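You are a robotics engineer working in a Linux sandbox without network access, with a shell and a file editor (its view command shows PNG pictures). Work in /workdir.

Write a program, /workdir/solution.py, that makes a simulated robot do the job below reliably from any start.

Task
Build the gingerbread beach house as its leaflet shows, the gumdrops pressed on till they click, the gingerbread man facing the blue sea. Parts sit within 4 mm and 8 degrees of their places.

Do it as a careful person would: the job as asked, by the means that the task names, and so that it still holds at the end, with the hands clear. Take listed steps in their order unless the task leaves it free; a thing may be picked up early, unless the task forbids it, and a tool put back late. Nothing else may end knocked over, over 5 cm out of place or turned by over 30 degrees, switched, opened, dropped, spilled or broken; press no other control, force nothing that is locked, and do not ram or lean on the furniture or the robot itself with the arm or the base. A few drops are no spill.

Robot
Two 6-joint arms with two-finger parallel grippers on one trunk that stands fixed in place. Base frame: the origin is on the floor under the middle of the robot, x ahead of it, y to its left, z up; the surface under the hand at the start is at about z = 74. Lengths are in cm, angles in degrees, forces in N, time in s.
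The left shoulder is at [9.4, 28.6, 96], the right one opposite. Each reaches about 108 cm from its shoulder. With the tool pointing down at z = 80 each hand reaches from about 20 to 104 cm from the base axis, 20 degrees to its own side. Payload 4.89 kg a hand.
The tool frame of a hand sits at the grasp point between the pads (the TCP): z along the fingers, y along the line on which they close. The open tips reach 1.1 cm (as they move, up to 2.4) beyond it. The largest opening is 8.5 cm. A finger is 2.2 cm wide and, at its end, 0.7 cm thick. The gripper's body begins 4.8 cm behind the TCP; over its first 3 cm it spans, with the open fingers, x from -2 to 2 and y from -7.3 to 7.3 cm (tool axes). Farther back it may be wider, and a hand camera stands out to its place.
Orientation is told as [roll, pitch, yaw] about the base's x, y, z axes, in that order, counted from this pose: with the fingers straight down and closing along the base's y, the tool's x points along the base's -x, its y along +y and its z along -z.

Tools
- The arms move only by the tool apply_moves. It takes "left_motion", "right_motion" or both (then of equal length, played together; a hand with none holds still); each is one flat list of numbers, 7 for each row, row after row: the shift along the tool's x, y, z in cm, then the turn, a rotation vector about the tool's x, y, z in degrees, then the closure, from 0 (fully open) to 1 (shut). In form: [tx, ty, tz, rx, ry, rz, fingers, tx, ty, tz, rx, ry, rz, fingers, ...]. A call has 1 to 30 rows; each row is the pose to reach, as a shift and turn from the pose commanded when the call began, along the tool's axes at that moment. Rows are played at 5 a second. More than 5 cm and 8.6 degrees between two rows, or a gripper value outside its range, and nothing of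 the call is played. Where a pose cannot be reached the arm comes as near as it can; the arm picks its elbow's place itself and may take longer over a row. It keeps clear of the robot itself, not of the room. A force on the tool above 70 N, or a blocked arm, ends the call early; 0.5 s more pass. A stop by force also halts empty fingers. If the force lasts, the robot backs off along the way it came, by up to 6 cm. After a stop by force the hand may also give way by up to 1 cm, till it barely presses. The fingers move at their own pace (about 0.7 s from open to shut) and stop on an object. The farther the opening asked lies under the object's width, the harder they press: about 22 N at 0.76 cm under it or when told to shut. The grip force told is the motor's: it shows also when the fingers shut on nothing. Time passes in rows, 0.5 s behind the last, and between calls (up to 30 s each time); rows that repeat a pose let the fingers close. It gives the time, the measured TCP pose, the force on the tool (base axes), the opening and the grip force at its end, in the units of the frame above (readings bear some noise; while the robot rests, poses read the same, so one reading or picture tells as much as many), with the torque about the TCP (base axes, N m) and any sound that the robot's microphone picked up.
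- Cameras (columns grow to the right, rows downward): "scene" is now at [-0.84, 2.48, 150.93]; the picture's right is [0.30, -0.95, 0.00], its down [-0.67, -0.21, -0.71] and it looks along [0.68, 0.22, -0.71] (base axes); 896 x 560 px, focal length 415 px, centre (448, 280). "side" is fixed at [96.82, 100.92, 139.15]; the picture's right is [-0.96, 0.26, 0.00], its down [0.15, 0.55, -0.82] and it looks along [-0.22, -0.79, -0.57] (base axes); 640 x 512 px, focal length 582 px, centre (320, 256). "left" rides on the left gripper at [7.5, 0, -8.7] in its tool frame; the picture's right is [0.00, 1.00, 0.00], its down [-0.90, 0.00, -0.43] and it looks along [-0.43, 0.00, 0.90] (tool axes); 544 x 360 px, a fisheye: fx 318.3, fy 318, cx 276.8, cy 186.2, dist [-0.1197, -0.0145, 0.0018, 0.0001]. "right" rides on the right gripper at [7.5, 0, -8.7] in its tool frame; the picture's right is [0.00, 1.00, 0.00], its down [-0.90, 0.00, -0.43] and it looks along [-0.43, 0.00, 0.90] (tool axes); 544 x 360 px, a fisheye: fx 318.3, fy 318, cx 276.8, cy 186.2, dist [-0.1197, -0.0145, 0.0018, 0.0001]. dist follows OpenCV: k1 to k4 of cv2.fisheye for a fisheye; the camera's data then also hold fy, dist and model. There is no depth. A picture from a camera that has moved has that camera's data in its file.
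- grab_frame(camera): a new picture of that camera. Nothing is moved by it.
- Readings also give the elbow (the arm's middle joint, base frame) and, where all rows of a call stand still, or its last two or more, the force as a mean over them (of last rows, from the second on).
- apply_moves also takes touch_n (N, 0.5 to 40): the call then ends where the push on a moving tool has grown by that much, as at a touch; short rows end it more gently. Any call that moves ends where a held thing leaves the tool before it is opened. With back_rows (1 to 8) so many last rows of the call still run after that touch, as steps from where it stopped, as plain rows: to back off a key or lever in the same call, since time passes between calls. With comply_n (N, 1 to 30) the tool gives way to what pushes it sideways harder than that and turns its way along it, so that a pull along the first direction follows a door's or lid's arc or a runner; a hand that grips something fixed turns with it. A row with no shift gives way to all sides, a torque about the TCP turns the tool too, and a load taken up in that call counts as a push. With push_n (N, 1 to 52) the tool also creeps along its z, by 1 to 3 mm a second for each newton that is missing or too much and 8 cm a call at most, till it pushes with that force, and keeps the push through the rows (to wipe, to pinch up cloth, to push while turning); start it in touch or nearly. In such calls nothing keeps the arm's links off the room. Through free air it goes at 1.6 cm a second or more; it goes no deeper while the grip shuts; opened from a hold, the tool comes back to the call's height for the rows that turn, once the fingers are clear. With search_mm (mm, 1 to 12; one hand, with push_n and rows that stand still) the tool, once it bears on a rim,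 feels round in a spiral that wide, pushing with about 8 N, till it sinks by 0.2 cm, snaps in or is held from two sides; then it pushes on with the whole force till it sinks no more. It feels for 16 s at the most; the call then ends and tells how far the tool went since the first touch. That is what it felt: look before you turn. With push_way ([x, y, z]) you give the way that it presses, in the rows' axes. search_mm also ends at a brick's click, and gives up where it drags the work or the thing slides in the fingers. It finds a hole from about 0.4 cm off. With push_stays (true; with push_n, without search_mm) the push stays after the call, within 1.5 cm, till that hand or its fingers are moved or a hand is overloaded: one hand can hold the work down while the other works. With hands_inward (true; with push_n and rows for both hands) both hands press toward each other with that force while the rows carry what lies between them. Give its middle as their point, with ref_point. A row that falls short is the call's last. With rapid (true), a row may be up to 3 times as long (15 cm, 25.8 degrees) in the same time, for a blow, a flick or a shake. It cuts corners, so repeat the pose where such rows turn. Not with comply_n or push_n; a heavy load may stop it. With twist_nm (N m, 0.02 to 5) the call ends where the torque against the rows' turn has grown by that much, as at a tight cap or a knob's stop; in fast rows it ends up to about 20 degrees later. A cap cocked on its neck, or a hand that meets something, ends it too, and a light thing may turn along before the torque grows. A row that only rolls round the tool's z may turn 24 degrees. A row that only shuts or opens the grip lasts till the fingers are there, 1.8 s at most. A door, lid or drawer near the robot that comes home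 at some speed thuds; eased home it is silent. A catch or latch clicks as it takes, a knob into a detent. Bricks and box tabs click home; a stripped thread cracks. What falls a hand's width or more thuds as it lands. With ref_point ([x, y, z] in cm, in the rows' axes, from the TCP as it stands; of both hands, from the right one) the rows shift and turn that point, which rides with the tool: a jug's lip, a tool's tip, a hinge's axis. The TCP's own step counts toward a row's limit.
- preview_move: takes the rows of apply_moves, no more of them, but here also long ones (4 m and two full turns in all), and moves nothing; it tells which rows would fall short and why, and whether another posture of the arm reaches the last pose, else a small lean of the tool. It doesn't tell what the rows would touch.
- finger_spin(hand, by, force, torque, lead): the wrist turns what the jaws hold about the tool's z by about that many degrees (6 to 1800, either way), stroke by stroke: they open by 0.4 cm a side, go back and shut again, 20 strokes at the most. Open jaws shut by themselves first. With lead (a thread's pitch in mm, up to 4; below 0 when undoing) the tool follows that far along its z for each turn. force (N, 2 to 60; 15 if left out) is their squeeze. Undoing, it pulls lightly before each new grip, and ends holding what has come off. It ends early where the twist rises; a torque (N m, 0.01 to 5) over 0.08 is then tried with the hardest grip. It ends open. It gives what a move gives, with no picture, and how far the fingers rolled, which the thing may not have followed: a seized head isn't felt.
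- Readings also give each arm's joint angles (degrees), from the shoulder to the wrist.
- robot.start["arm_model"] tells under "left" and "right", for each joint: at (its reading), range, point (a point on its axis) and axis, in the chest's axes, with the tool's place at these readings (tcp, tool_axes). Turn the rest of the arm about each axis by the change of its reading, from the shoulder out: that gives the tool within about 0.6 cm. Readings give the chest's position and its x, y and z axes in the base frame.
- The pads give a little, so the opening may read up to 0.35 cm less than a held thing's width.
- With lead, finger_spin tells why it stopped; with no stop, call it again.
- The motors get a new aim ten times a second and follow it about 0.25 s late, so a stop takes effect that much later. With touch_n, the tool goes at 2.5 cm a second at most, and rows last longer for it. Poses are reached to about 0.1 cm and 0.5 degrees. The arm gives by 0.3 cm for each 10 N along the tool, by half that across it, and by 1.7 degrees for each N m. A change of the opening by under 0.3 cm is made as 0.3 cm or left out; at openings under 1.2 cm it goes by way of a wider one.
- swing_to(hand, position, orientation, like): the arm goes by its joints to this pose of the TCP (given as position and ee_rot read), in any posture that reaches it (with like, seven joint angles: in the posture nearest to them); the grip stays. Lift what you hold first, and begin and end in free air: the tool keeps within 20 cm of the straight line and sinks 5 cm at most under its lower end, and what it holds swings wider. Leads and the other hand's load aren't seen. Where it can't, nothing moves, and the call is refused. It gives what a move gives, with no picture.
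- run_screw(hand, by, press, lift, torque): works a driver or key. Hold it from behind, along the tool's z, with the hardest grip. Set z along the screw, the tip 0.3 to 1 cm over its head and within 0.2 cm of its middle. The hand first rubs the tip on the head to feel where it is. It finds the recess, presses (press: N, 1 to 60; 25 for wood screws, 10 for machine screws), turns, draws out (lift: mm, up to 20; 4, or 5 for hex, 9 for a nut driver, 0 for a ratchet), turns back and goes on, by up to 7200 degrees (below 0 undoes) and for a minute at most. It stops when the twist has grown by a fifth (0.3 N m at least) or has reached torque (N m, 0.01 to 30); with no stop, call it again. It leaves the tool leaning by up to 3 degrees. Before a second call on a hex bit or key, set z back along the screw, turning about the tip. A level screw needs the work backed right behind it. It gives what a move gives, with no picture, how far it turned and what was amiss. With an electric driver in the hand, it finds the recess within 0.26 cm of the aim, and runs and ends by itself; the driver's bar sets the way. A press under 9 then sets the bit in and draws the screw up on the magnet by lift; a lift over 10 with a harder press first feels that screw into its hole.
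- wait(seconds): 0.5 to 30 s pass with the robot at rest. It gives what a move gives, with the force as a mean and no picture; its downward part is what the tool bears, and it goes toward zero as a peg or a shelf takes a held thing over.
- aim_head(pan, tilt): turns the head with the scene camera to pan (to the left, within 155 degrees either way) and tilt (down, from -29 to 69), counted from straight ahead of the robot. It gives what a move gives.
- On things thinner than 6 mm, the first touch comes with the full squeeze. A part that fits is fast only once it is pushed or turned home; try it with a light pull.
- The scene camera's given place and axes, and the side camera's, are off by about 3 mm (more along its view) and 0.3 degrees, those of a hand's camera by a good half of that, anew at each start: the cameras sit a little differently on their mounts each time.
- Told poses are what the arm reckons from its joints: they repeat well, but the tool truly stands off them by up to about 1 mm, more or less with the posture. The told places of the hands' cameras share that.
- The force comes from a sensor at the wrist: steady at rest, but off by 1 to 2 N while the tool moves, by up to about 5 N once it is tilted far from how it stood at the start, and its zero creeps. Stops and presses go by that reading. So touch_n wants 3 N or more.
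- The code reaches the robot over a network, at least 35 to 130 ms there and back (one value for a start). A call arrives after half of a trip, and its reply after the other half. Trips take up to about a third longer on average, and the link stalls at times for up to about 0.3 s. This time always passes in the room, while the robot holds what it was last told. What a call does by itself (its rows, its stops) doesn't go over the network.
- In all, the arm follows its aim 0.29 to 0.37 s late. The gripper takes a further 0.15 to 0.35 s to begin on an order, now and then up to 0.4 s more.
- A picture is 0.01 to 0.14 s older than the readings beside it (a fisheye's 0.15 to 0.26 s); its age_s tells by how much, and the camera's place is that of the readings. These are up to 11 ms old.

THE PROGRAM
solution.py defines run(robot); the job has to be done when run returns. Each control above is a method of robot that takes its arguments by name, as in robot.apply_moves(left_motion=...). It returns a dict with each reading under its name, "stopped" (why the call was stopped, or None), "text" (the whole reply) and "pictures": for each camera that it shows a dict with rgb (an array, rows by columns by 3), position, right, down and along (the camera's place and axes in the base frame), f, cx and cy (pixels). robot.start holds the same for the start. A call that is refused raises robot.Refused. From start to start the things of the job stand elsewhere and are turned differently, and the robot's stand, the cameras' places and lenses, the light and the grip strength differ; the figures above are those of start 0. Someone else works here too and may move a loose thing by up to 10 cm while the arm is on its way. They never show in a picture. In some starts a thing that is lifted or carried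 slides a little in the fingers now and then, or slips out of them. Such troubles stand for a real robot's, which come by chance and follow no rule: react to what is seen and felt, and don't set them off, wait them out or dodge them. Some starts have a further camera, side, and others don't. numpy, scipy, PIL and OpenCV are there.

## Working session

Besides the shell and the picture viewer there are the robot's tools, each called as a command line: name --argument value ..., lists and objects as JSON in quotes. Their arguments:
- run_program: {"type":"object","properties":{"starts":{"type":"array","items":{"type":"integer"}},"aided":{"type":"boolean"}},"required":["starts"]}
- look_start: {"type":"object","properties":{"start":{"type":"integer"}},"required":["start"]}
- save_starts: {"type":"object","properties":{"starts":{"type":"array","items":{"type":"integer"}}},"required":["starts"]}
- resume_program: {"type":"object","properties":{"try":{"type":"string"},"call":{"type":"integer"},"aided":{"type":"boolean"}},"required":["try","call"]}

Start 0 reads:
clock: 0.0
left_position: [48.5, 39.0, 102.01]
left_ee_rot: [0.0, 0.1, 0.0]
left_force: [0.0, 0.0, 0.0]
left_wrist_torque: [0.0, 0.0, 0.0]
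left_grip_width: 8.51
left_finger_force: 0.0
left_joint angles: [-14.3, -9.4, 0.0, 116.8, 107.3, 90.0, -14.3]
left_elbow: [-0.49, 39.6, 137.9]
right_position: [55.97, -2.81, 102.43]
right_ee_rot: [0.1, 0.1, 0.1]
right_force: [0.0, 0.0, 0.0]
right_wrist_torque: [0.0, 0.0, 0.0]
right_grip_width: 8.51
right_finger_force: 0.1
right_joint angles: [25.9, 19.3, 0.0, 84.7, 104.0, 89.9, 25.8]
right_elbow: [18.3, -35.21, 136.12]
chest position: [-0.0, 0.0, 95.99]
chest axes: [[1.0, 0.0, 0.0], [0.0, 1.0, 0.0], [0.0, 0.0, 1.0]]
head pan, tilt: [17.7, 44.8]
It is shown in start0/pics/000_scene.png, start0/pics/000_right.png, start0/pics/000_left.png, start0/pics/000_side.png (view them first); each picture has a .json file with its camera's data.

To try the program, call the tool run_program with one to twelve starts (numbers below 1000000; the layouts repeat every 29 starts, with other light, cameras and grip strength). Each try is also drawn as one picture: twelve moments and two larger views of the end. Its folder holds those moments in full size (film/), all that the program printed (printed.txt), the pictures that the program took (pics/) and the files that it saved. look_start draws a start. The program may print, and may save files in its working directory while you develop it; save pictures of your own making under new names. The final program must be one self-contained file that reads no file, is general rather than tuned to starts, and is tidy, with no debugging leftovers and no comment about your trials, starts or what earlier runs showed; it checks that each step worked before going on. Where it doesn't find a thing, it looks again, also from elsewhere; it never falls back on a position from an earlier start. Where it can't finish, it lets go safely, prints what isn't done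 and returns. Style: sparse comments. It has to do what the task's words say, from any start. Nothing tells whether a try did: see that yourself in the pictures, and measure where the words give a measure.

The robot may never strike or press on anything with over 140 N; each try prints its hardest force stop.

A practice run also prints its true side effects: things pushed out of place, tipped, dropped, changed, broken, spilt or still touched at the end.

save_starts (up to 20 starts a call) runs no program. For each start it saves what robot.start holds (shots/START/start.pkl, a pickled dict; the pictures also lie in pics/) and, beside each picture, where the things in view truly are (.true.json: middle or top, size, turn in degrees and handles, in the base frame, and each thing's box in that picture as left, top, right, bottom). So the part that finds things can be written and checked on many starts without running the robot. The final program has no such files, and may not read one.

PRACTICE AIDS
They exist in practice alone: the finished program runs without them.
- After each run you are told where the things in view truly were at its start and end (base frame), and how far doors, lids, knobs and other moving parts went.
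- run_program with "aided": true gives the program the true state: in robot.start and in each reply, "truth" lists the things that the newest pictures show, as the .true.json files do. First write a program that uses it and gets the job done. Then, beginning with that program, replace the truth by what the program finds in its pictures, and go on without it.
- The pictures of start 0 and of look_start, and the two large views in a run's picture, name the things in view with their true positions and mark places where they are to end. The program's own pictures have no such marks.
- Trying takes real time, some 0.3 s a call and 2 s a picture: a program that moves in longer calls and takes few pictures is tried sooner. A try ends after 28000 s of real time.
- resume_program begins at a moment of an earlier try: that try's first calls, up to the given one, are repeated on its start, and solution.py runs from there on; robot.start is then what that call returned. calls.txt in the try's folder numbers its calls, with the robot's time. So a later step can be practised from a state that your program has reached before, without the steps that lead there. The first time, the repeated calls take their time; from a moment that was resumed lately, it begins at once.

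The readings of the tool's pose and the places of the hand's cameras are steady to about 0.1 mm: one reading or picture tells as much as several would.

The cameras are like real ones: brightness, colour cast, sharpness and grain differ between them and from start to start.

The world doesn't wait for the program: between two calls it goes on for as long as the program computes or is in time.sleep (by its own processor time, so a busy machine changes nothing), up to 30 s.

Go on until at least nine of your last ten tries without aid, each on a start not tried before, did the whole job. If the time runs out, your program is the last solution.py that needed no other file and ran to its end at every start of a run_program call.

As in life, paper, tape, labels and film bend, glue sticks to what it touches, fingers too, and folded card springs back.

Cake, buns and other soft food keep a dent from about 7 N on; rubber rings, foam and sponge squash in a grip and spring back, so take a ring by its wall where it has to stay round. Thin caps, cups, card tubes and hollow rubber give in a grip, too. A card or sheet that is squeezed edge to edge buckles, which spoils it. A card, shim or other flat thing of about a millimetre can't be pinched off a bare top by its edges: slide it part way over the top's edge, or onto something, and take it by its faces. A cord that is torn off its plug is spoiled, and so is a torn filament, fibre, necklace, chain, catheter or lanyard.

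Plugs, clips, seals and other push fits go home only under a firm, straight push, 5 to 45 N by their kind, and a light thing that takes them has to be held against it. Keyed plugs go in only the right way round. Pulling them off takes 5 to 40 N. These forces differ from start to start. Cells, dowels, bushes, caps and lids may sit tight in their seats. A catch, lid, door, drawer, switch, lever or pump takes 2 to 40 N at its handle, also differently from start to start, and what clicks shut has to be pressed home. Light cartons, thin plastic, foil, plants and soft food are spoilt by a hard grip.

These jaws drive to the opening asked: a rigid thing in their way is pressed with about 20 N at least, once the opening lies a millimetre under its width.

```bash
cd /workdir; ls -laR . | head -50; cat start0/pics/*.json; nproc; free -g; python3 -c "import sys, numpy, scipy, cv2, PIL; print(sys.version, numpy.__version__, scipy.__version__, cv2.__version__)"; pip list 2>/dev/null
```

```text
.:
total 16
drwxr-xr-x  4 agent agent 4096 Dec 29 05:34 .
drwxr-xr-x 22 root  root  4096 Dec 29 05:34 ..
drwxr-xr-x  2 agent agent 4096 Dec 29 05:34 pics
drwxr-xr-x  3 agent agent 4096 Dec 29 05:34 start0

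./pics:
total 8
drwxr-xr-x 2 agent agent 4096 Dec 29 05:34 .
drwxr-xr-x 4 agent agent 4096 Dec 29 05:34 ..

./start0:
total 12
drwxr-xr-x 3 agent agent 4096 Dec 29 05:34 .
drwxr-xr-x 4 agent agent 4096 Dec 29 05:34 ..
drwxr-xr-x 2 agent agent 4096 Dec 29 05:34 pics

./start0/pics:
total 1952
drwxr-xr-x 2 agent agent   4096 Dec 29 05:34 .
drwxr-xr-x 3 agent agent   4096 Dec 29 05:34 ..
-rw-r--r-- 1 agent agent    272 Jan  1  1970 000_left.json
-rw-r--r-- 1 agent agent 323214 Jan  1  1970 000_left.png
-rw-r--r-- 1 agent agent    265 Jan  1  1970 000_right.json
-rw-r--r-- 1 agent agent 297236 Jan  1  1970 000_right.png
-rw-r--r-- 1 agent agent    194 Jan  1  1970 000_scene.json
-rw-r--r-- 1 agent agent 802733 Jan  1  1970 000_scene.png
-rw-r--r-- 1 agent agent    196 Jan  1  1970 000_side.json
-rw-r--r-- 1 agent agent 545697 Jan  1  1970 000_side.png
{"position": [40.96, 39.02, 110.77], "right": [-0.0014, 1.0, -0.0011], "down": [0.9035, 0.0017, 0.4288], "along": [0.4288, -0.0003, -0.9035], "f": 318.3, "cx": 276.8, "cy": 186.2, "fy": 318.0, "dist": [-0.1197, -0.0145, 0.0018, 0.0001], "model": "fisheye", "age_s": 0.215}{"position": [48.52, -2.81, 111.09], "right": [-0.0025, 1.0, -0.0], "down": [0.9033, 0.0022, 0.429], "along": [0.429, 0.001, -0.9033], "f": 318.3, "cx": 276.8, "cy": 186.2, "fy": 318.0, "dist": [-0.1197, -0.0145, 0.0018, 0.0001], "model": "fisheye", "age_s": 0.172}{"position": [-0.84, 2.48, 150.93], "right": [0.3038, -0.9527, 0.0], "down": [-0.6719, -0.2142, -0.709], "along": [0.6755, 0.2154, -0.7052], "f": 414.6, "cx": 448.0, "cy": 280.0, "age_s": 0.096}{"position": [96.82, 100.92, 139.15], "right": [-0.965, 0.2624, 0.0], "down": [0.1501, 0.5522, -0.8201], "along": [-0.2152, -0.7914, -0.5722], "f": 582.3, "cx": 320.0, "cy": 256.0, "age_s": 0.098}2
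               total        used        free      shared  buff/cache   available
Mem:               3           0           3           0           0           3
Swap:              0           0           0
3.13.15 (main, Aug  5 2026, 12:25:43) [GCC 15.3.0] 2.3.5 1.16.1 4.12.0
```

View /workdir/start0/pics/000_scene.png

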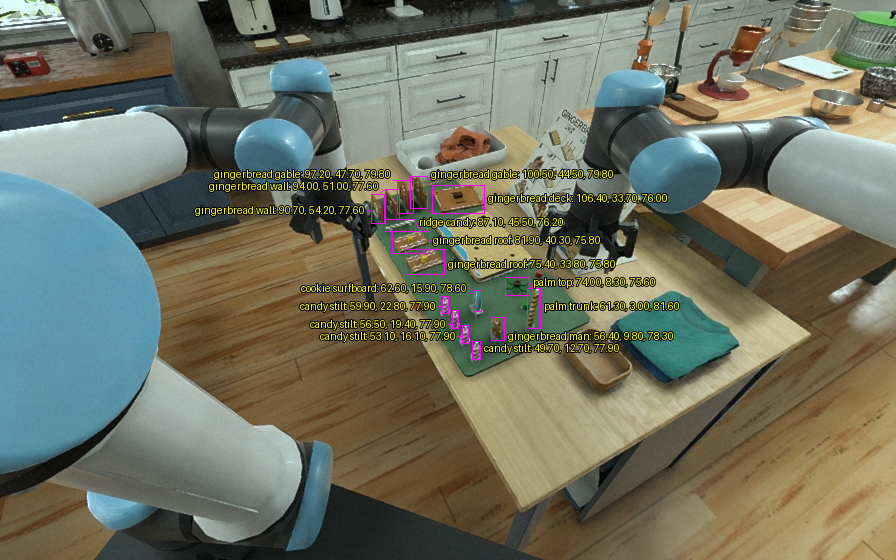

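View /workdir/start0/pics/000_right.png

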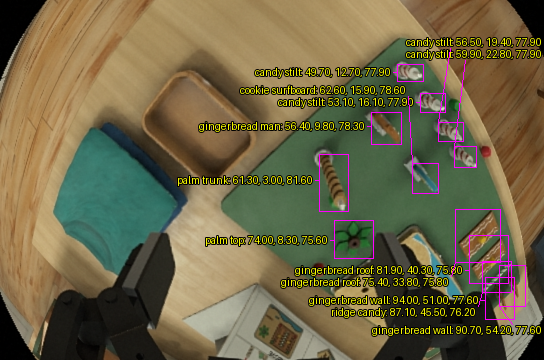

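View /workdir/start0/pics/000_left.png

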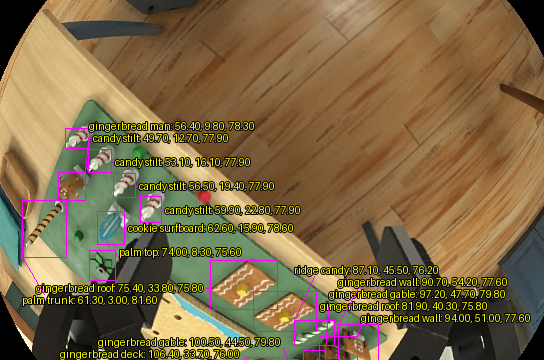

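View /workdir/start0/pics/000_side.png

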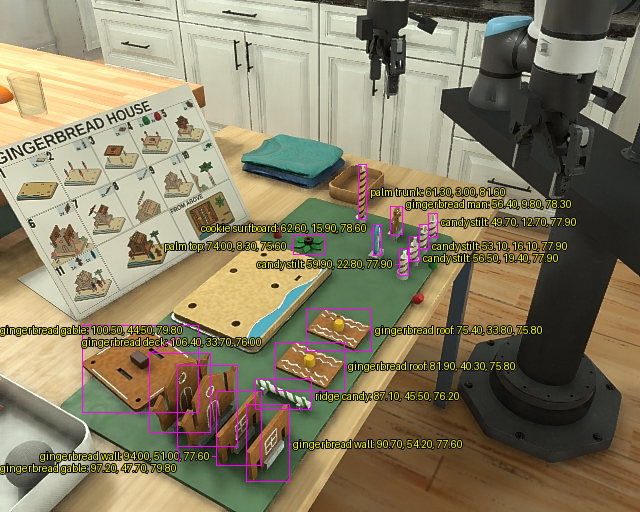

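save_starts --starts '[0,1,2,3,4,5,6,7,8,9,10,11,12,13,14,15,16,17,18,19]'

```text
shots/0: start.pkl, pics/000_scene.true.json, pics/000_right.true.json, pics/000_left.true.json, pics/000_side.true.json
shots/1: start.pkl, pics/000_scene.true.json, pics/000_right.true.json, pics/000_left.true.json, pics/000_side.true.json
shots/2: start.pkl, pics/000_scene.true.json, pics/000_right.true.json, pics/000_left.true.json, pics/000_side.true.json
shots/3: start.pkl, pics/000_scene.true.json, pics/000_right.true.json, pics/000_left.true.json, pics/000_side.true.json
shots/4: start.pkl, pics/000_scene.true.json, pics/000_right.true.json, pics/000_left.true.json, pics/000_side.true.json
shots/5: start.pkl, pics/000_scene.true.json, pics/000_right.true.json, pics/000_left.true.json, pics/000_side.true.json
shots/6: start.pkl, pics/000_scene.true.json, pics/000_right.true.json, pics/000_left.true.json, pics/000_side.true.json
shots/7: start.pkl, pics/000_scene.true.json, pics/000_right.true.json, pics/000_left.true.json, pics/000_side.true.json
shots/8: start.pkl, pics/000_scene.true.json, pics/000_right.true.json, pics/000_left.true.json, pics/000_side.true.json
shots/9: start.pkl, pics/000_scene.true.json, pics/000_right.true.json, pics/000_left.true.json, pics/000_side.true.json
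shots/10: start.pkl, pics/000_scene.true.json, pics/000_right.true.json, pics/000_left.true.json, pics/000_side.true.json
shots/11: start.pkl, pics/000_scene.true.json, pics/000_right.true.json, pics/000_left.true.json, pics/000_side.true.json
shots/12: start.pkl, pics/000_scene.true.json, pics/000_right.true.json, pics/000_left.true.json, pics/000_side.true.json
shots/13: start.pkl, pics/000_scene.true.json, pics/000_right.true.json, pics/000_left.true.json, pics/000_side.true.json
shots/14: start.pkl, pics/000_scene.true.json, pics/000_right.true.json, pics/000_left.true.json, pics/000_side.true.json
shots/15: start.pkl, pics/000_scene.true.json, pics/000_right.true.json, pics/000_left.true.json, pics/000_side.true.json
shots/16: start.pkl, pics/000_scene.true.json, pics/000_right.true.json, pics/000_left.true.json, pics/000_side.true.json
shots/17: start.pkl, pics/000_scene.true.json, pics/000_right.true.json, pics/000_left.true.json, pics/000_side.true.json
shots/18: start.pkl, pics/000_scene.true.json, pics/000_right.true.json, pics/000_left.true.json, pics/000_side.true.json
shots/19: start.pkl, pics/000_scene.true.json, pics/000_right.true.json, pics/000_left.true.json, pics/000_side.true.json
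```

save_starts --starts '[20,21,22,23,24,25,26,27,28,29,30,58]'

```text
shots/20: start.pkl, pics/000_scene.true.json, pics/000_right.true.json, pics/000_left.true.json, pics/000_side.true.json
shots/21: start.pkl, pics/000_scene.true.json, pics/000_right.true.json, pics/000_left.true.json, pics/000_side.true.json
shots/22: start.pkl, pics/000_scene.true.json, pics/000_right.true.json, pics/000_left.true.json, pics/000_side.true.json
shots/23: start.pkl, pics/000_scene.true.json, pics/000_right.true.json, pics/000_left.true.json, pics/000_side.true.json
shots/24: start.pkl, pics/000_scene.true.json, pics/000_right.true.json, pics/000_left.true.json, pics/000_side.true.json
shots/25: start.pkl, pics/000_scene.true.json, pics/000_right.true.json, pics/000_left.true.json, pics/000_side.true.json
shots/26: start.pkl, pics/000_scene.true.json, pics/000_right.true.json, pics/000_left.true.json, pics/000_side.true.json
shots/27: start.pkl, pics/000_scene.true.json, pics/000_right.true.json, pics/000_left.true.json, pics/000_side.true.json
shots/28: start.pkl, pics/000_scene.true.json, pics/000_right.true.json, pics/000_left.true.json, pics/000_side.true.json
shots/29: start.pkl, pics/000_scene.true.json, pics/000_right.true.json, pics/000_left.true.json, pics/000_side.true.json
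shots/30: start.pkl, pics/000_scene.true.json, pics/000_right.true.json, pics/000_left.true.json, pics/000_side.true.json
shots/58: start.pkl, pics/000_scene.true.json, pics/000_right.true.json, pics/000_left.true.json, pics/000_side.true.json
```

```bash
cd /workdir; ls shots/0 shots/0/pics; cat shots/0/pics/000_side.true.json; echo; python3 -c "
import pickle
d=pickle.load(open('shots/0/start.pkl','rb'))
for k,v in d.items():
    if k=='pictures':
        for c,p in v.items(): print(c,{a:(b.shape if a=='rgb' else b) for a,b in p.items()})
    else: print(k,repr(v))
"
```

```text
shots/0:
pics
start.pkl

shots/0/pics:
000_left.json
000_left.png
000_left.true.json
000_right.json
000_right.png
000_right.true.json
000_scene.json
000_scene.png
000_scene.true.json
000_side.json
000_side.png
000_side.true.json
{"time_s": 0.0, "things": [{"name": "candy stilt", "centre": [59.9, 22.8, 77.9], "size": [1.4, 1.4, 6.0], "yaw": -135.0, "tilt": 0, "foot_top_z": [74.9, 80.9], "box": [399, 249, 408, 275]}, {"name": "candy stilt", "centre": [56.5, 19.4, 77.9], "size": [1.4, 1.4, 6.0], "yaw": -135.0, "tilt": 0, "foot_top_z": [74.9, 80.9], "box": [409, 236, 419, 261]}, {"name": "candy stilt", "centre": [53.1, 16.1, 77.9], "size": [1.4, 1.4, 6.0], "yaw": -135.0, "tilt": 0, "foot_top_z": [74.9, 80.9], "box": [419, 224, 428, 249]}, {"name": "candy stilt", "centre": [49.7, 12.7, 77.9], "size": [1.4, 1.4, 6.0], "yaw": -135.0, "tilt": 0, "foot_top_z": [74.9, 80.9], "box": [428, 213, 437, 237]}, {"name": "gingerbread deck", "centre": [106.4, 33.7, 76.0], "size": [14.0, 11.6, 2.2], "yaw": 125.0, "tilt": 0, "foot_top_z": [74.9, 77.1], "box": [82, 325, 198, 412]}, {"name": "gingerbread gable", "centre": [100.5, 44.5, 79.8], "size": [11.6, 0.6, 9.5], "yaw": -135.0, "tilt": 0, "foot_top_z": [75.1,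 84.6], "box": [149, 353, 210, 432]}, {"name": "gingerbread wall", "centre": [94.0, 51.0, 77.6], "size": [8.4, 0.6, 5.5], "yaw": -135.0, "tilt": 0, "foot_top_z": [74.9, 80.4], "box": [216, 391, 261, 465]}, {"name": "gingerbread roof", "centre": [81.9, 40.3, 75.8], "size": [5.9, 8.8, 1.9], "yaw": -135.0, "tilt": 0, "foot_top_z": [74.9, 76.8], "box": [275, 342, 344, 390]}, {"name": "gingerbread gable", "centre": [97.2, 47.7, 79.8], "size": [11.6, 0.6, 9.5], "yaw": -135.0, "tilt": 0, "foot_top_z": [75.1, 84.6], "box": [177, 365, 237, 446]}, {"name": "gingerbread wall", "centre": [90.7, 54.2, 77.6], "size": [8.4, 0.6, 5.5], "yaw": -135.0, "tilt": 0, "foot_top_z": [74.9, 80.4], "box": [246, 404, 289, 481]}, {"name": "gingerbread roof", "centre": [75.4, 33.8, 75.8], "size": [5.9, 8.8, 1.9], "yaw": -135.0, "tilt": 0, "foot_top_z": [74.9, 76.8], "box": [306, 309, 371, 351]}, {"name": "ridge candy", "centre": [87.1, 45.5, 76.2], "size": [0.9, 8.8, 0.9], "yaw": -135.0, "tilt": 0, "foot_top_z": [75.7, 76.6], "box": [255, 379, 311, 409]}, {"name": "palm trunk", "centre": [61.3, 3.0, 81.6], "size": [1.2, 1.2, 13.4], "yaw": -135.0, "tilt": 0, "foot_top_z": [74.9, 88.3], "box": [358, 164, 366, 219]}, {"name": "palm top", "centre": [74.0, 8.3, 75.6], "size": [6.6, 5.7, 1.5], "yaw": -54.0, "tilt": 0, "foot_top_z": [74.9, 76.4], "box": [293, 235, 324, 254]}, {"name": "cookie surfboard", "centre": [62.6, 15.9, 78.6], "size": [2.6, 0.6, 7.5], "yaw": -135.0, "tilt": 0, "foot_top_z": [74.9, 82.4], "box": [373, 224, 381, 255]}, {"name": "gingerbread man", "centre": [56.4, 9.8, 78.3], "size": [4.4, 0.6, 6.5], "yaw": -135.0, "tilt": 0, "foot_top_z": [75.1, 81.6], "box": [390, 206, 402, 234]}]}
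stopped None
text 'clock: 0.0\nleft_position: [48.5, 39.0, 102.01]\nleft_ee_rot: [0.0, 0.1, 0.0]\nleft_force: [0.0, 0.0, 0.0]\nleft_wrist_torque: [0.0, 0.0, 0.0]\nleft_grip_width: 8.51\nleft_finger_force: 0.0\nleft_joint angles: [-14.3, -9.4, 0.0, 116.8, 107.3, 90.0, -14.3]\nleft_elbow: [-0.49, 39.6, 137.9]\nright_position: [55.97, -2.81, 102.43]\nright_ee_rot: [0.1, 0.1, 0.1]\nright_force: [0.0, 0.0, 0.0]\nright_wrist_torque: [0.0, 0.0, 0.0]\nright_grip_width: 8.51\nright_finger_force: 0.1\nright_joint angles: [25.9, 19.3, 0.0, 84.7, 104.0, 89.9, 25.8]\nright_elbow: [18.3, -35.21, 136.12]\nchest position: [-0.0, 0.0, 95.99]\nchest axes: [[1.0, 0.0, 0.0], [0.0, 1.0, 0.0], [0.0, 0.0, 1.0]]\nhead pan, tilt: [17.7, 44.8]'
clock 0.0
left_position [48.5, 39.0, 102.01]
left_ee_rot [0.0, 0.1, 0.0]
left_force [0.0, 0.0, 0.0]
left_wrist_torque [0.0, 0.0, 0.0]
left_grip_width 8.51
left_finger_force 0.0
left_joint angles [-14.3, -9.4, 0.0, 116.8, 107.3, 90.0, -14.3]
left_elbow [-0.49, 39.6, 137.9]
right_position [55.97, -2.81, 102.43]
right_ee_rot [0.1, 0.1, 0.1]
right_force [0.0, 0.0, 0.0]
right_wrist_torque [0.0, 0.0, 0.0]
right_grip_width 8.51
right_finger_force 0.1
right_joint angles [25.9, 19.3, 0.0, 84.7, 104.0, 89.9, 25.8]
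right_elbow [18.3, -35.21, 136.12]
chest position [-0.0, 0.0, 95.99]
chest axes [[1.0, 0.0, 0.0], [0.0, 1.0, 0.0], [0.0, 0.0, 1.0]]
head pan, tilt [17.7, 44.8]
scene {'position': array([ -0.84,   2.48, 150.93]), 'right': array([ 0.3038, -0.9527,  0.    ]), 'down': array([-0.6719, -0.2142, -0.709 ]), 'along': array([ 0.6755,  0.2154, -0.7052]), 'f': 414.6, 'cx': 448.0, 'cy': 280.0, 'age_s': 0.096, 'rgb': (560, 896, 3)}
right {'position': array([ 48.52,  -2.81, 111.09]), 'right': array([-0.0025,  1.    , -0.    ]), 'down': array([0.9033, 0.0022, 0.429 ]), 'along': array([ 0.429 ,  0.001 , -0.9033]), 'f': 318.3, 'cx': 276.8, 'cy': 186.2, 'fy': 318.0, 'dist': array([-1.197e-01, -1.450e-02,  1.800e-03,  1.000e-04]), 'model': 'fisheye', 'age_s': 0.172, 'rgb': (360, 544, 3)}
left {'position': array([ 40.96,  39.02, 110.77]), 'right': array([-0.0014,  1.    , -0.0011]), 'down': array([0.9035, 0.0017, 0.4288]), 'along': array([ 4.288e-01, -3.000e-04, -9.035e-01]), 'f': 318.3, 'cx': 276.8, 'cy': 186.2, 'fy': 318.0, 'dist': array([-1.197e-01, -1.450e-02,  1.800e-03,  1.000e-04]), 'model': 'fisheye', 'age_s': 0.215, 'rgb': (360, 544, 3)}
side {'position': array([ 96.82, 100.92, 139.15]), 'right': array([-0.965 ,  0.2624,  0.    ]), 'down': array([ 0.1501,  0.5522, -0.8201]), 'along': array([-0.2152, -0.7914, -0.5722]), 'f': 582.3, 'cx': 320.0, 'cy': 256.0, 'age_s': 0.098, 'rgb': (512, 640, 3)}
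arm_model {'left': {'at': [-14.28, -9.39, 0.0, 116.76, 107.3, 90.03, -14.26], 'range': [[-170.0, 170.0], [-95.0, 112.0], [0.0, 0.0], [2.0, 164.0], [-66.0, 273.0], [-170.0, 170.0], [-175.0, 175.0]], 'point': [[6.0, 42.0, 0.0], [9.4, 28.63, 0.0], [9.4, 28.63, 0.0], [-0.55, 39.61, 41.93], [35.71, 48.84, 30.23], [38.84, 36.53, 30.23], [48.52, 39.0, 20.22]], 'axis': [[0.0, 0.0, -1.0], [-0.2466, 0.9691, 0.0], [0.0, 0.0, 0.0], [-0.2466, 0.9691, 0.0], [0.2466, -0.9691, 0.0], [0.9691, 0.2466, -0.0012], [0.0013, -0.0003, 1.0]], 'slides': [False, False, False, False, False, False, False], 'tcp': [48.5, 39.0, 6.01], 'tool_axes': [[-1.0, -0.0002, 0.0013], [-0.0002, 1.0, 0.0003], [-0.0013, 0.0003, -1.0]]}, 'right': {'at': [25.9, 19.28, 0.0, 84.73, 103.99, 89.91, 25.83], 'range': [[-170.0, 170.0], [-95.0, 112.0], [0.0, 0.0], [2.0, 164.0], [-66.0, 273.0], [-170.0, 170.0], [-175.0, 175.0]], 'point': [[6.0, -42.0, 0.0], [-0.03, -29.59, 0.0], [-0.03, -29.59, 0.0], [18.32, -35.24, 40.12], [52.53, -18.63, 30.63], [46.98, -7.21, 30.63], [55.97, -2.83, 20.63]], 'axis': [[0.0, 0.0, 1.0], [-0.4367, 0.8996, 0.0], [0.0, 0.0, 0.0], [-0.4367, 0.8996, 0.0], [0.4367, -0.8996, 0.0], [-0.8996, -0.4367, 0.0003], [-0.0009, 0.0012, -1.0]], 'slides': [False, False, False, False, False, False, False], 'tcp': [55.96, -2.81, 6.42], 'tool_axes': [[-1.0, -0.0012, 0.0009], [-0.0012, 1.0, 0.0012], [-0.0009, 0.0012, -1.0]]}}
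```

```bash
cd /workdir; mkdir -p v; python3 -c "
import cv2
im=cv2.imread('shots/0/pics/000_side.png')
cv2.imwrite('v/a.png',cv2.resize(im[70:330,0:260],None,fx=4.5,fy=4.5,interpolation=cv2.INTER_CUBIC))
cv2.imwrite('v/b.png',cv2.resize(im[150:500,60:460],None,fx=3.2,fy=3.2,interpolation=cv2.INTER_CUBIC))
"
python3 - <<'E'
import json,glob,pickle,os
for s in list(range(31))+[58]:
    d=pickle.load(open(f'shots/{s}/start.pkl','rb'))
    T={}
    for f in glob.glob(f'shots/{s}/pics/*.true.json'):
        for t in json.load(open(f))['things']:
            T[(t['name'],tuple(t['centre']))]=t
    print(s,list(d['pictures']),d['left_position'],d['right_position'],d['head pan, tilt'],d['chest position'],len(T), round(d['pictures']['scene']['f']),round(d['pictures']['left']['f']))
    if s<4 or s in (29,58):
        for k in sorted(T): print('    ',k,T[k]['size'],T[k]['yaw'],T[k]['tilt'])
E
```

```text
0 ['scene', 'right', 'left', 'side'] [48.5, 39.0, 102.01] [55.97, -2.81, 102.43] [17.7, 44.8] [-0.0, 0.0, 95.99] 16 415 318
     ('candy stilt', (49.7, 12.7, 77.9)) [1.4, 1.4, 6.0] -135.0 0
     ('candy stilt', (53.1, 16.1, 77.9)) [1.4, 1.4, 6.0] -135.0 0
     ('candy stilt', (56.5, 19.4, 77.9)) [1.4, 1.4, 6.0] -135.0 0
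     ('candy stilt', (59.9, 22.8, 77.9)) [1.4, 1.4, 6.0] -135.0 0
     ('cookie surfboard', (62.6, 15.9, 78.6)) [2.6, 0.6, 7.5] -135.0 0
     ('gingerbread deck', (106.4, 33.7, 76.0)) [14.0, 11.6, 2.2] 125.0 0
     ('gingerbread gable', (97.2, 47.7, 79.8)) [11.6, 0.6, 9.5] -135.0 0
     ('gingerbread gable', (100.5, 44.5, 79.8)) [11.6, 0.6, 9.5] -135.0 0
     ('gingerbread man', (56.4, 9.8, 78.3)) [4.4, 0.6, 6.5] -135.0 0
     ('gingerbread roof', (75.4, 33.8, 75.8)) [5.9, 8.8, 1.9] -135.0 0
     ('gingerbread roof', (81.9, 40.3, 75.8)) [5.9, 8.8, 1.9] -135.0 0
     ('gingerbread wall', (90.7, 54.2, 77.6)) [8.4, 0.6, 5.5] -135.0 0
     ('gingerbread wall', (94.0, 51.0, 77.6)) [8.4, 0.6, 5.5] -135.0 0
     ('palm top', (74.0, 8.3, 75.6)) [6.6, 5.7, 1.5] -54.0 0
     ('palm trunk', (61.3, 3.0, 81.6)) [1.2, 1.2, 13.4] -135.0 0
     ('ridge candy', (87.1, 45.5, 76.2)) [0.9, 8.8, 0.9] -135.0 0
1 ['scene', 'right', 'left', 'side'] [53.6, 41.42, 101.68] [64.61, -6.03, 100.84] [17.5, 45.2] [0.01, 0.0, 96.02] 16 362 318
     ('candy stilt', (49.7, 12.7, 77.9)) [1.4, 1.4, 6.0] -135.0 0
     ('candy stilt', (53.1, 16.1, 77.9)) [1.4, 1.4, 6.0] -135.0 0
     ('candy stilt', (56.5, 19.4, 77.9)) [1.4, 1.4, 6.0] -135.0 0
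     ('candy stilt', (59.9, 22.8, 77.9)) [1.4, 1.4, 6.0] -135.0 0
     ('cookie surfboard', (62.6, 15.9, 78.6)) [2.6, 0.6, 7.5] -135.0 0
     ('gingerbread deck', (106.3, 36.5, 76.0)) [14.0, 11.6, 2.2] -135.0 0
     ('gingerbread gable', (97.2, 47.7, 79.8)) [11.6, 0.6, 9.5] -135.0 0
     ('gingerbread gable', (100.5, 44.5, 79.8)) [11.6, 0.6, 9.5] -135.0 0
     ('gingerbread man', (56.4, 9.8, 78.3)) [4.4, 0.6, 6.5] -135.0 0
     ('gingerbread roof', (70.8, 35.7, 75.8)) [5.9, 8.8, 1.9] 46.0 0
     ('gingerbread roof', (81.9, 40.3, 75.8)) [5.9, 8.8, 1.9] -135.0 0
     ('gingerbread wall', (90.7, 54.2, 77.6)) [8.4, 0.6, 5.5] -135.0 0
     ('gingerbread wall', (94.0, 51.0, 77.6)) [8.4, 0.6, 5.5] -135.0 0
     ('palm top', (64.6, 8.6, 75.6)) [6.6, 5.7, 1.5] -64.0 0
     ('palm trunk', (61.3, 3.0, 81.6)) [1.2, 1.2, 13.4] -135.0 0
     ('ridge candy', (87.1, 45.5, 76.2)) [0.9, 8.8, 0.9] -135.0 0
2 ['scene', 'right', 'left', 'side'] [54.57, 38.54, 105.92] [59.64, -12.86, 104.35] [12.5, 44.6] [0.01, -0.01, 96.01] 16 339 318
     ('candy stilt', (49.7, 12.7, 77.9)) [1.4, 1.4, 6.0] -135.0 0
     ('candy stilt', (53.1, 16.1, 77.9)) [1.4, 1.4, 6.0] -135.0 0
     ('candy stilt', (56.5, 19.4, 77.9)) [1.4, 1.4, 6.0] -135.0 0
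     ('candy stilt', (59.9, 22.8, 77.9)) [1.4, 1.4, 6.0] -135.0 0
     ('cookie surfboard', (62.6, 15.9, 78.6)) [2.6, 0.6, 7.5] -135.0 0
     ('gingerbread deck', (106.4, 34.2, 76.0)) [14.0, 11.6, 2.2] -49.0 0
     ('gingerbread gable', (97.2, 47.7, 79.8)) [11.6, 0.6, 9.5] -135.0 0
     ('gingerbread gable', (100.5, 44.5, 79.8)) [11.6, 0.6, 9.5] -135.0 0
     ('gingerbread man', (56.4, 9.8, 78.3)) [4.4, 0.6, 6.5] -135.0 0
     ('gingerbread roof', (75.4, 33.8, 75.8)) [5.9, 8.8, 1.9] -135.0 0
     ('gingerbread roof', (83.3, 39.3, 75.8)) [5.9, 8.8, 1.9] -24.0 0
     ('gingerbread wall', (90.7, 54.2, 77.6)) [8.4, 0.6, 5.5] -135.0 0
     ('gingerbread wall', (94.0, 51.0, 77.6)) [8.4, 0.6, 5.5] -135.0 0
     ('palm top', (69.1, -3.7, 75.6)) [6.6, 5.7, 1.5] 58.0 0
     ('palm trunk', (61.3, 3.0, 81.6)) [1.2, 1.2, 13.4] -135.0 0
     ('ridge candy', (87.1, 45.5, 76.2)) [0.9, 8.8, 0.9] -135.0 0
3 ['scene', 'right', 'left', 'side'] [47.38, 44.28, 108.8] [56.01, -2.66, 100.84] [14.7, 44.6] [-0.02, 0.0, 96.0] 16 457 318
     ('candy stilt', (49.7, 12.7, 77.9)) [1.4, 1.4, 6.0] -135.0 0
     ('candy stilt', (53.1, 16.1, 77.9)) [1.4, 1.4, 6.0] -135.0 0
     ('candy stilt', (56.5, 19.4, 77.9)) [1.4, 1.4, 6.0] -135.0 0
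     ('candy stilt', (59.9, 22.8, 77.9)) [1.4, 1.4, 6.0] -135.0 0
     ('cookie surfboard', (62.6, 15.9, 78.6)) [2.6, 0.6, 7.5] -135.0 0
     ('gingerbread deck', (106.3, 36.5, 76.0)) [14.0, 11.6, 2.2] -135.0 0
     ('gingerbread gable', (97.2, 47.7, 79.8)) [11.6, 0.6, 9.5] -135.0 0
     ('gingerbread gable', (100.5, 44.5, 79.8)) [11.6, 0.6, 9.5] -135.0 0
     ('gingerbread man', (56.4, 9.8, 78.3)) [4.4, 0.6, 6.5] -135.0 0
     ('gingerbread roof', (75.4, 33.8, 75.8)) [5.9, 8.8, 1.9] -135.0 0
     ('gingerbread roof', (81.9, 40.3, 75.8)) [5.9, 8.8, 1.9] -135.0 0
     ('gingerbread wall', (90.7, 54.2, 77.6)) [8.4, 0.6, 5.5] -135.0 0
     ('gingerbread wall', (94.0, 51.0, 77.6)) [8.4, 0.6, 5.5] -135.0 0
     ('palm top', (68.0, 9.8, 75.6)) [6.6, 5.7, 1.5] -135.0 0
     ('palm trunk', (61.3, 3.0, 81.6)) [1.2, 1.2, 13.4] -135.0 0
     ('ridge candy', (87.1, 45.5, 76.2)) [0.9, 8.8, 0.9] -135.0 0
4 ['scene', 'right', 'left', 'side'] [52.14, 52.21, 99.46] [55.56, -7.48, 107.54] [15.5, 44.3] [0.0, 0.01, 96.0] 16 436 318
5 ['scene', 'right', 'left', 'side'] [59.94, 42.29, 98.96] [55.92, -4.19, 107.52] [14.7, 44.9] [0.01, 0.02, 96.0] 16 368 318
6 ['scene', 'right', 'left', 'side'] [43.32, 46.18, 103.77] [55.91, 3.33, 102.31] [20.3, 43.3] [-0.0, 0.01, 96.02] 16 349 318
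7 ['scene', 'right', 'left', 'side'] [44.7, 40.35, 105.43] [58.7, -13.15, 100.65] [13.1, 44.8] [-0.02, -0.01, 96.01] 16 355 318
8 ['scene', 'right', 'left', 'side'] [57.5, 52.0, 104.78] [55.75, -5.72, 101.87] [11.5, 44.1] [-0.0, 0.02, 96.0] 16 381 318
9 ['scene', 'right', 'left', 'side'] [56.64, 48.96, 105.88] [55.96, -2.63, 109.71] [7.3, 46.3] [0.0, 0.0, 96.01] 16 337 318
10 ['scene', 'right', 'left', 'side'] [51.36, 36.49, 102.05] [54.89, -11.23, 105.96] [18.3, 44.6] [0.0, 0.01, 96.0] 16 412 318
11 ['scene', 'right', 'left', 'side'] [62.12, 51.41, 99.85] [56.02, 1.42, 101.61] [11.7, 44.6] [-0.0, -0.01, 96.01] 16 396 318
12 ['scene', 'right', 'left', 'side'] [52.36, 46.2, 99.2] [55.75, -6.12, 102.84] [20.6, 45.0] [-0.03, -0.01, 96.0] 16 427 318
13 ['scene', 'right', 'left', 'side'] [53.79, 37.09, 106.6] [55.7, -6.21, 108.01] [16.2, 46.6] [0.01, -0.01, 96.0] 16 441 318
14 ['scene', 'right', 'left', 'side'] [57.16, 48.21, 105.16] [56.03, -1.06, 104.26] [12.6, 44.7] [-0.01, -0.0, 96.0] 16 352 318
15 ['scene', 'right', 'left', 'side'] [58.77, 50.84, 106.18] [55.73, -5.99, 108.2] [18.6, 47.2] [-0.0, 0.02, 96.01] 16 380 318
16 ['scene', 'right', 'left', 'side'] [54.97, 55.41, 108.7] [55.77, -5.67, 108.96] [17.2, 45.3] [0.0, 0.01, 96.01] 16 415 318
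17 ['scene', 'right', 'left', 'side'] [45.77, 43.11, 100.01] [55.39, -8.6, 102.9] [12.1, 44.3] [-0.01, -0.0, 95.99] 16 340 318
18 ['scene', 'right', 'left', 'side'] [48.45, 47.73, 99.3] [55.84, -5.05, 106.05] [10.8, 47.0] [-0.0, -0.01, 96.0] 16 413 318
19 ['scene', 'right', 'left', 'side'] [49.96, 41.68, 103.7] [55.63, -6.82, 107.38] [12.4, 44.0] [0.0, -0.0, 96.01] 16 449 318
20 ['scene', 'right', 'left', 'side'] [55.92, 43.22, 101.16] [64.23, -7.82, 99.42] [17.2, 47.0] [-0.0, -0.01, 95.99] 16 344 318
21 ['scene', 'right', 'left', 'side'] [51.73, 41.83, 103.02] [55.78, -5.81, 102.35] [25.0, 45.1] [-0.01, 0.02, 96.01] 16 382 318
22 ['scene', 'right', 'left', 'side'] [52.18, 39.97, 106.03] [55.97, -2.47, 106.59] [9.4, 44.8] [-0.0, 0.01, 96.01] 16 421 318
23 ['scene', 'right', 'left', 'side'] [59.25, 46.04, 101.17] [55.84, -5.11, 103.75] [8.6, 45.4] [-0.01, -0.0, 96.01] 16 442 318
24 ['scene', 'right', 'left', 'side'] [47.71, 48.67, 101.33] [56.04, -1.22, 102.78] [13.1, 44.7] [0.01, 0.01, 96.01] 16 412 318
25 ['scene', 'right', 'left', 'side'] [57.87, 51.59, 100.89] [54.68, -12.34, 105.62] [25.6, 37.1] [0.0, -0.0, 96.0] 16 338 318
26 ['scene', 'right', 'left', 'side'] [48.17, 49.73, 109.16] [56.04, -0.02, 108.89] [11.0, 45.3] [0.01, -0.01, 96.0] 16 389 318
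27 ['scene', 'right', 'left', 'side'] [53.18, 50.68, 104.73] [55.44, -8.22, 103.97] [11.9, 45.6] [-0.02, -0.01, 96.0] 16 453 318
28 ['scene', 'right', 'left', 'side'] [57.56, 47.71, 108.65] [55.69, -6.25, 101.92] [19.0, 44.6] [0.0, 0.0, 96.01] 16 366 318
29 ['scene', 'right', 'left', 'side'] [47.86, 39.92, 104.24] [56.03, -1.93, 99.56] [12.7, 44.8] [-0.03, -0.01, 96.0] 16 432 318
     ('candy stilt', (49.7, 12.7, 77.9)) [1.4, 1.4, 6.0] -135.0 0
     ('candy stilt', (53.1, 16.1, 77.9)) [1.4, 1.4, 6.0] -135.0 0
     ('candy stilt', (56.5, 19.4, 77.9)) [1.4, 1.4, 6.0] -135.0 0
     ('candy stilt', (59.9, 22.8, 77.9)) [1.4, 1.4, 6.0] -135.0 0
     ('cookie surfboard', (62.6, 15.9, 78.6)) [2.6, 0.6, 7.5] -135.0 0
     ('gingerbread deck', (106.4, 33.7, 76.0)) [14.0, 11.6, 2.2] 125.0 0
     ('gingerbread gable', (97.2, 47.7, 79.8)) [11.6, 0.6, 9.5] -135.0 0
     ('gingerbread gable', (100.5, 44.5, 79.8)) [11.6, 0.6, 9.5] -135.0 0
     ('gingerbread man', (56.4, 9.8, 78.3)) [4.4, 0.6, 6.5] -135.0 0
     ('gingerbread roof', (75.4, 33.8, 75.8)) [5.9, 8.8, 1.9] -135.0 0
     ('gingerbread roof', (81.9, 40.3, 75.8)) [5.9, 8.8, 1.9] -135.0 0
     ('gingerbread wall', (90.7, 54.2, 77.6)) [8.4, 0.6, 5.5] -135.0 0
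     ('gingerbread wall', (94.0, 51.0, 77.6)) [8.4, 0.6, 5.5] -135.0 0
     ('palm top', (74.0, 8.3, 75.6)) [6.6, 5.7, 1.5] -54.0 0
     ('palm trunk', (61.3, 3.0, 81.6)) [1.2, 1.2, 13.4] -135.0 0
     ('ridge candy', (87.1, 45.5, 76.2)) [0.9, 8.8, 0.9] -135.0 0
30 ['scene', 'right', 'left', 'side'] [47.0, 37.23, 100.49] [56.01, -0.65, 102.78] [18.7, 45.6] [-0.01, -0.0, 96.0] 16 351 318
58 ['scene', 'right', 'left', 'side'] [54.74, 57.97, 104.37] [55.87, -3.88, 99.87] [14.0, 44.2] [0.01, -0.01, 96.0] 16 455 318
     ('candy stilt', (49.7, 12.7, 77.9)) [1.4, 1.4, 6.0] -135.0 0
     ('candy stilt', (53.1, 16.1, 77.9)) [1.4, 1.4, 6.0] -135.0 0
     ('candy stilt', (56.5, 19.4, 77.9)) [1.4, 1.4, 6.0] -135.0 0
     ('candy stilt', (59.9, 22.8, 77.9)) [1.4, 1.4, 6.0] -135.0 0
     ('cookie surfboard', (62.6, 15.9, 78.6)) [2.6, 0.6, 7.5] -135.0 0
     ('gingerbread deck', (106.4, 33.7, 76.0)) [14.0, 11.6, 2.2] 125.0 0
     ('gingerbread gable', (97.2, 47.7, 79.8)) [11.6, 0.6, 9.5] -135.0 0
     ('gingerbread gable', (100.5, 44.5, 79.8)) [11.6, 0.6, 9.5] -135.0 0
     ('gingerbread man', (56.4, 9.8, 78.3)) [4.4, 0.6, 6.5] -135.0 0
     ('gingerbread roof', (75.4, 33.8, 75.8)) [5.9, 8.8, 1.9] -135.0 0
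     ('gingerbread roof', (81.9, 40.3, 75.8)) [5.9, 8.8, 1.9] -135.0 0
     ('gingerbread wall', (90.7, 54.2, 77.6)) [8.4, 0.6, 5.5] -135.0 0
     ('gingerbread wall', (94.0, 51.0, 77.6)) [8.4, 0.6, 5.5] -135.0 0
     ('palm top', (74.0, 8.3, 75.6)) [6.6, 5.7, 1.5] -54.0 0
     ('palm trunk', (61.3, 3.0, 81.6)) [1.2, 1.2, 13.4] -135.0 0
     ('ridge candy', (87.1, 45.5, 76.2)) [0.9, 8.8, 0.9] -135.0 0
```

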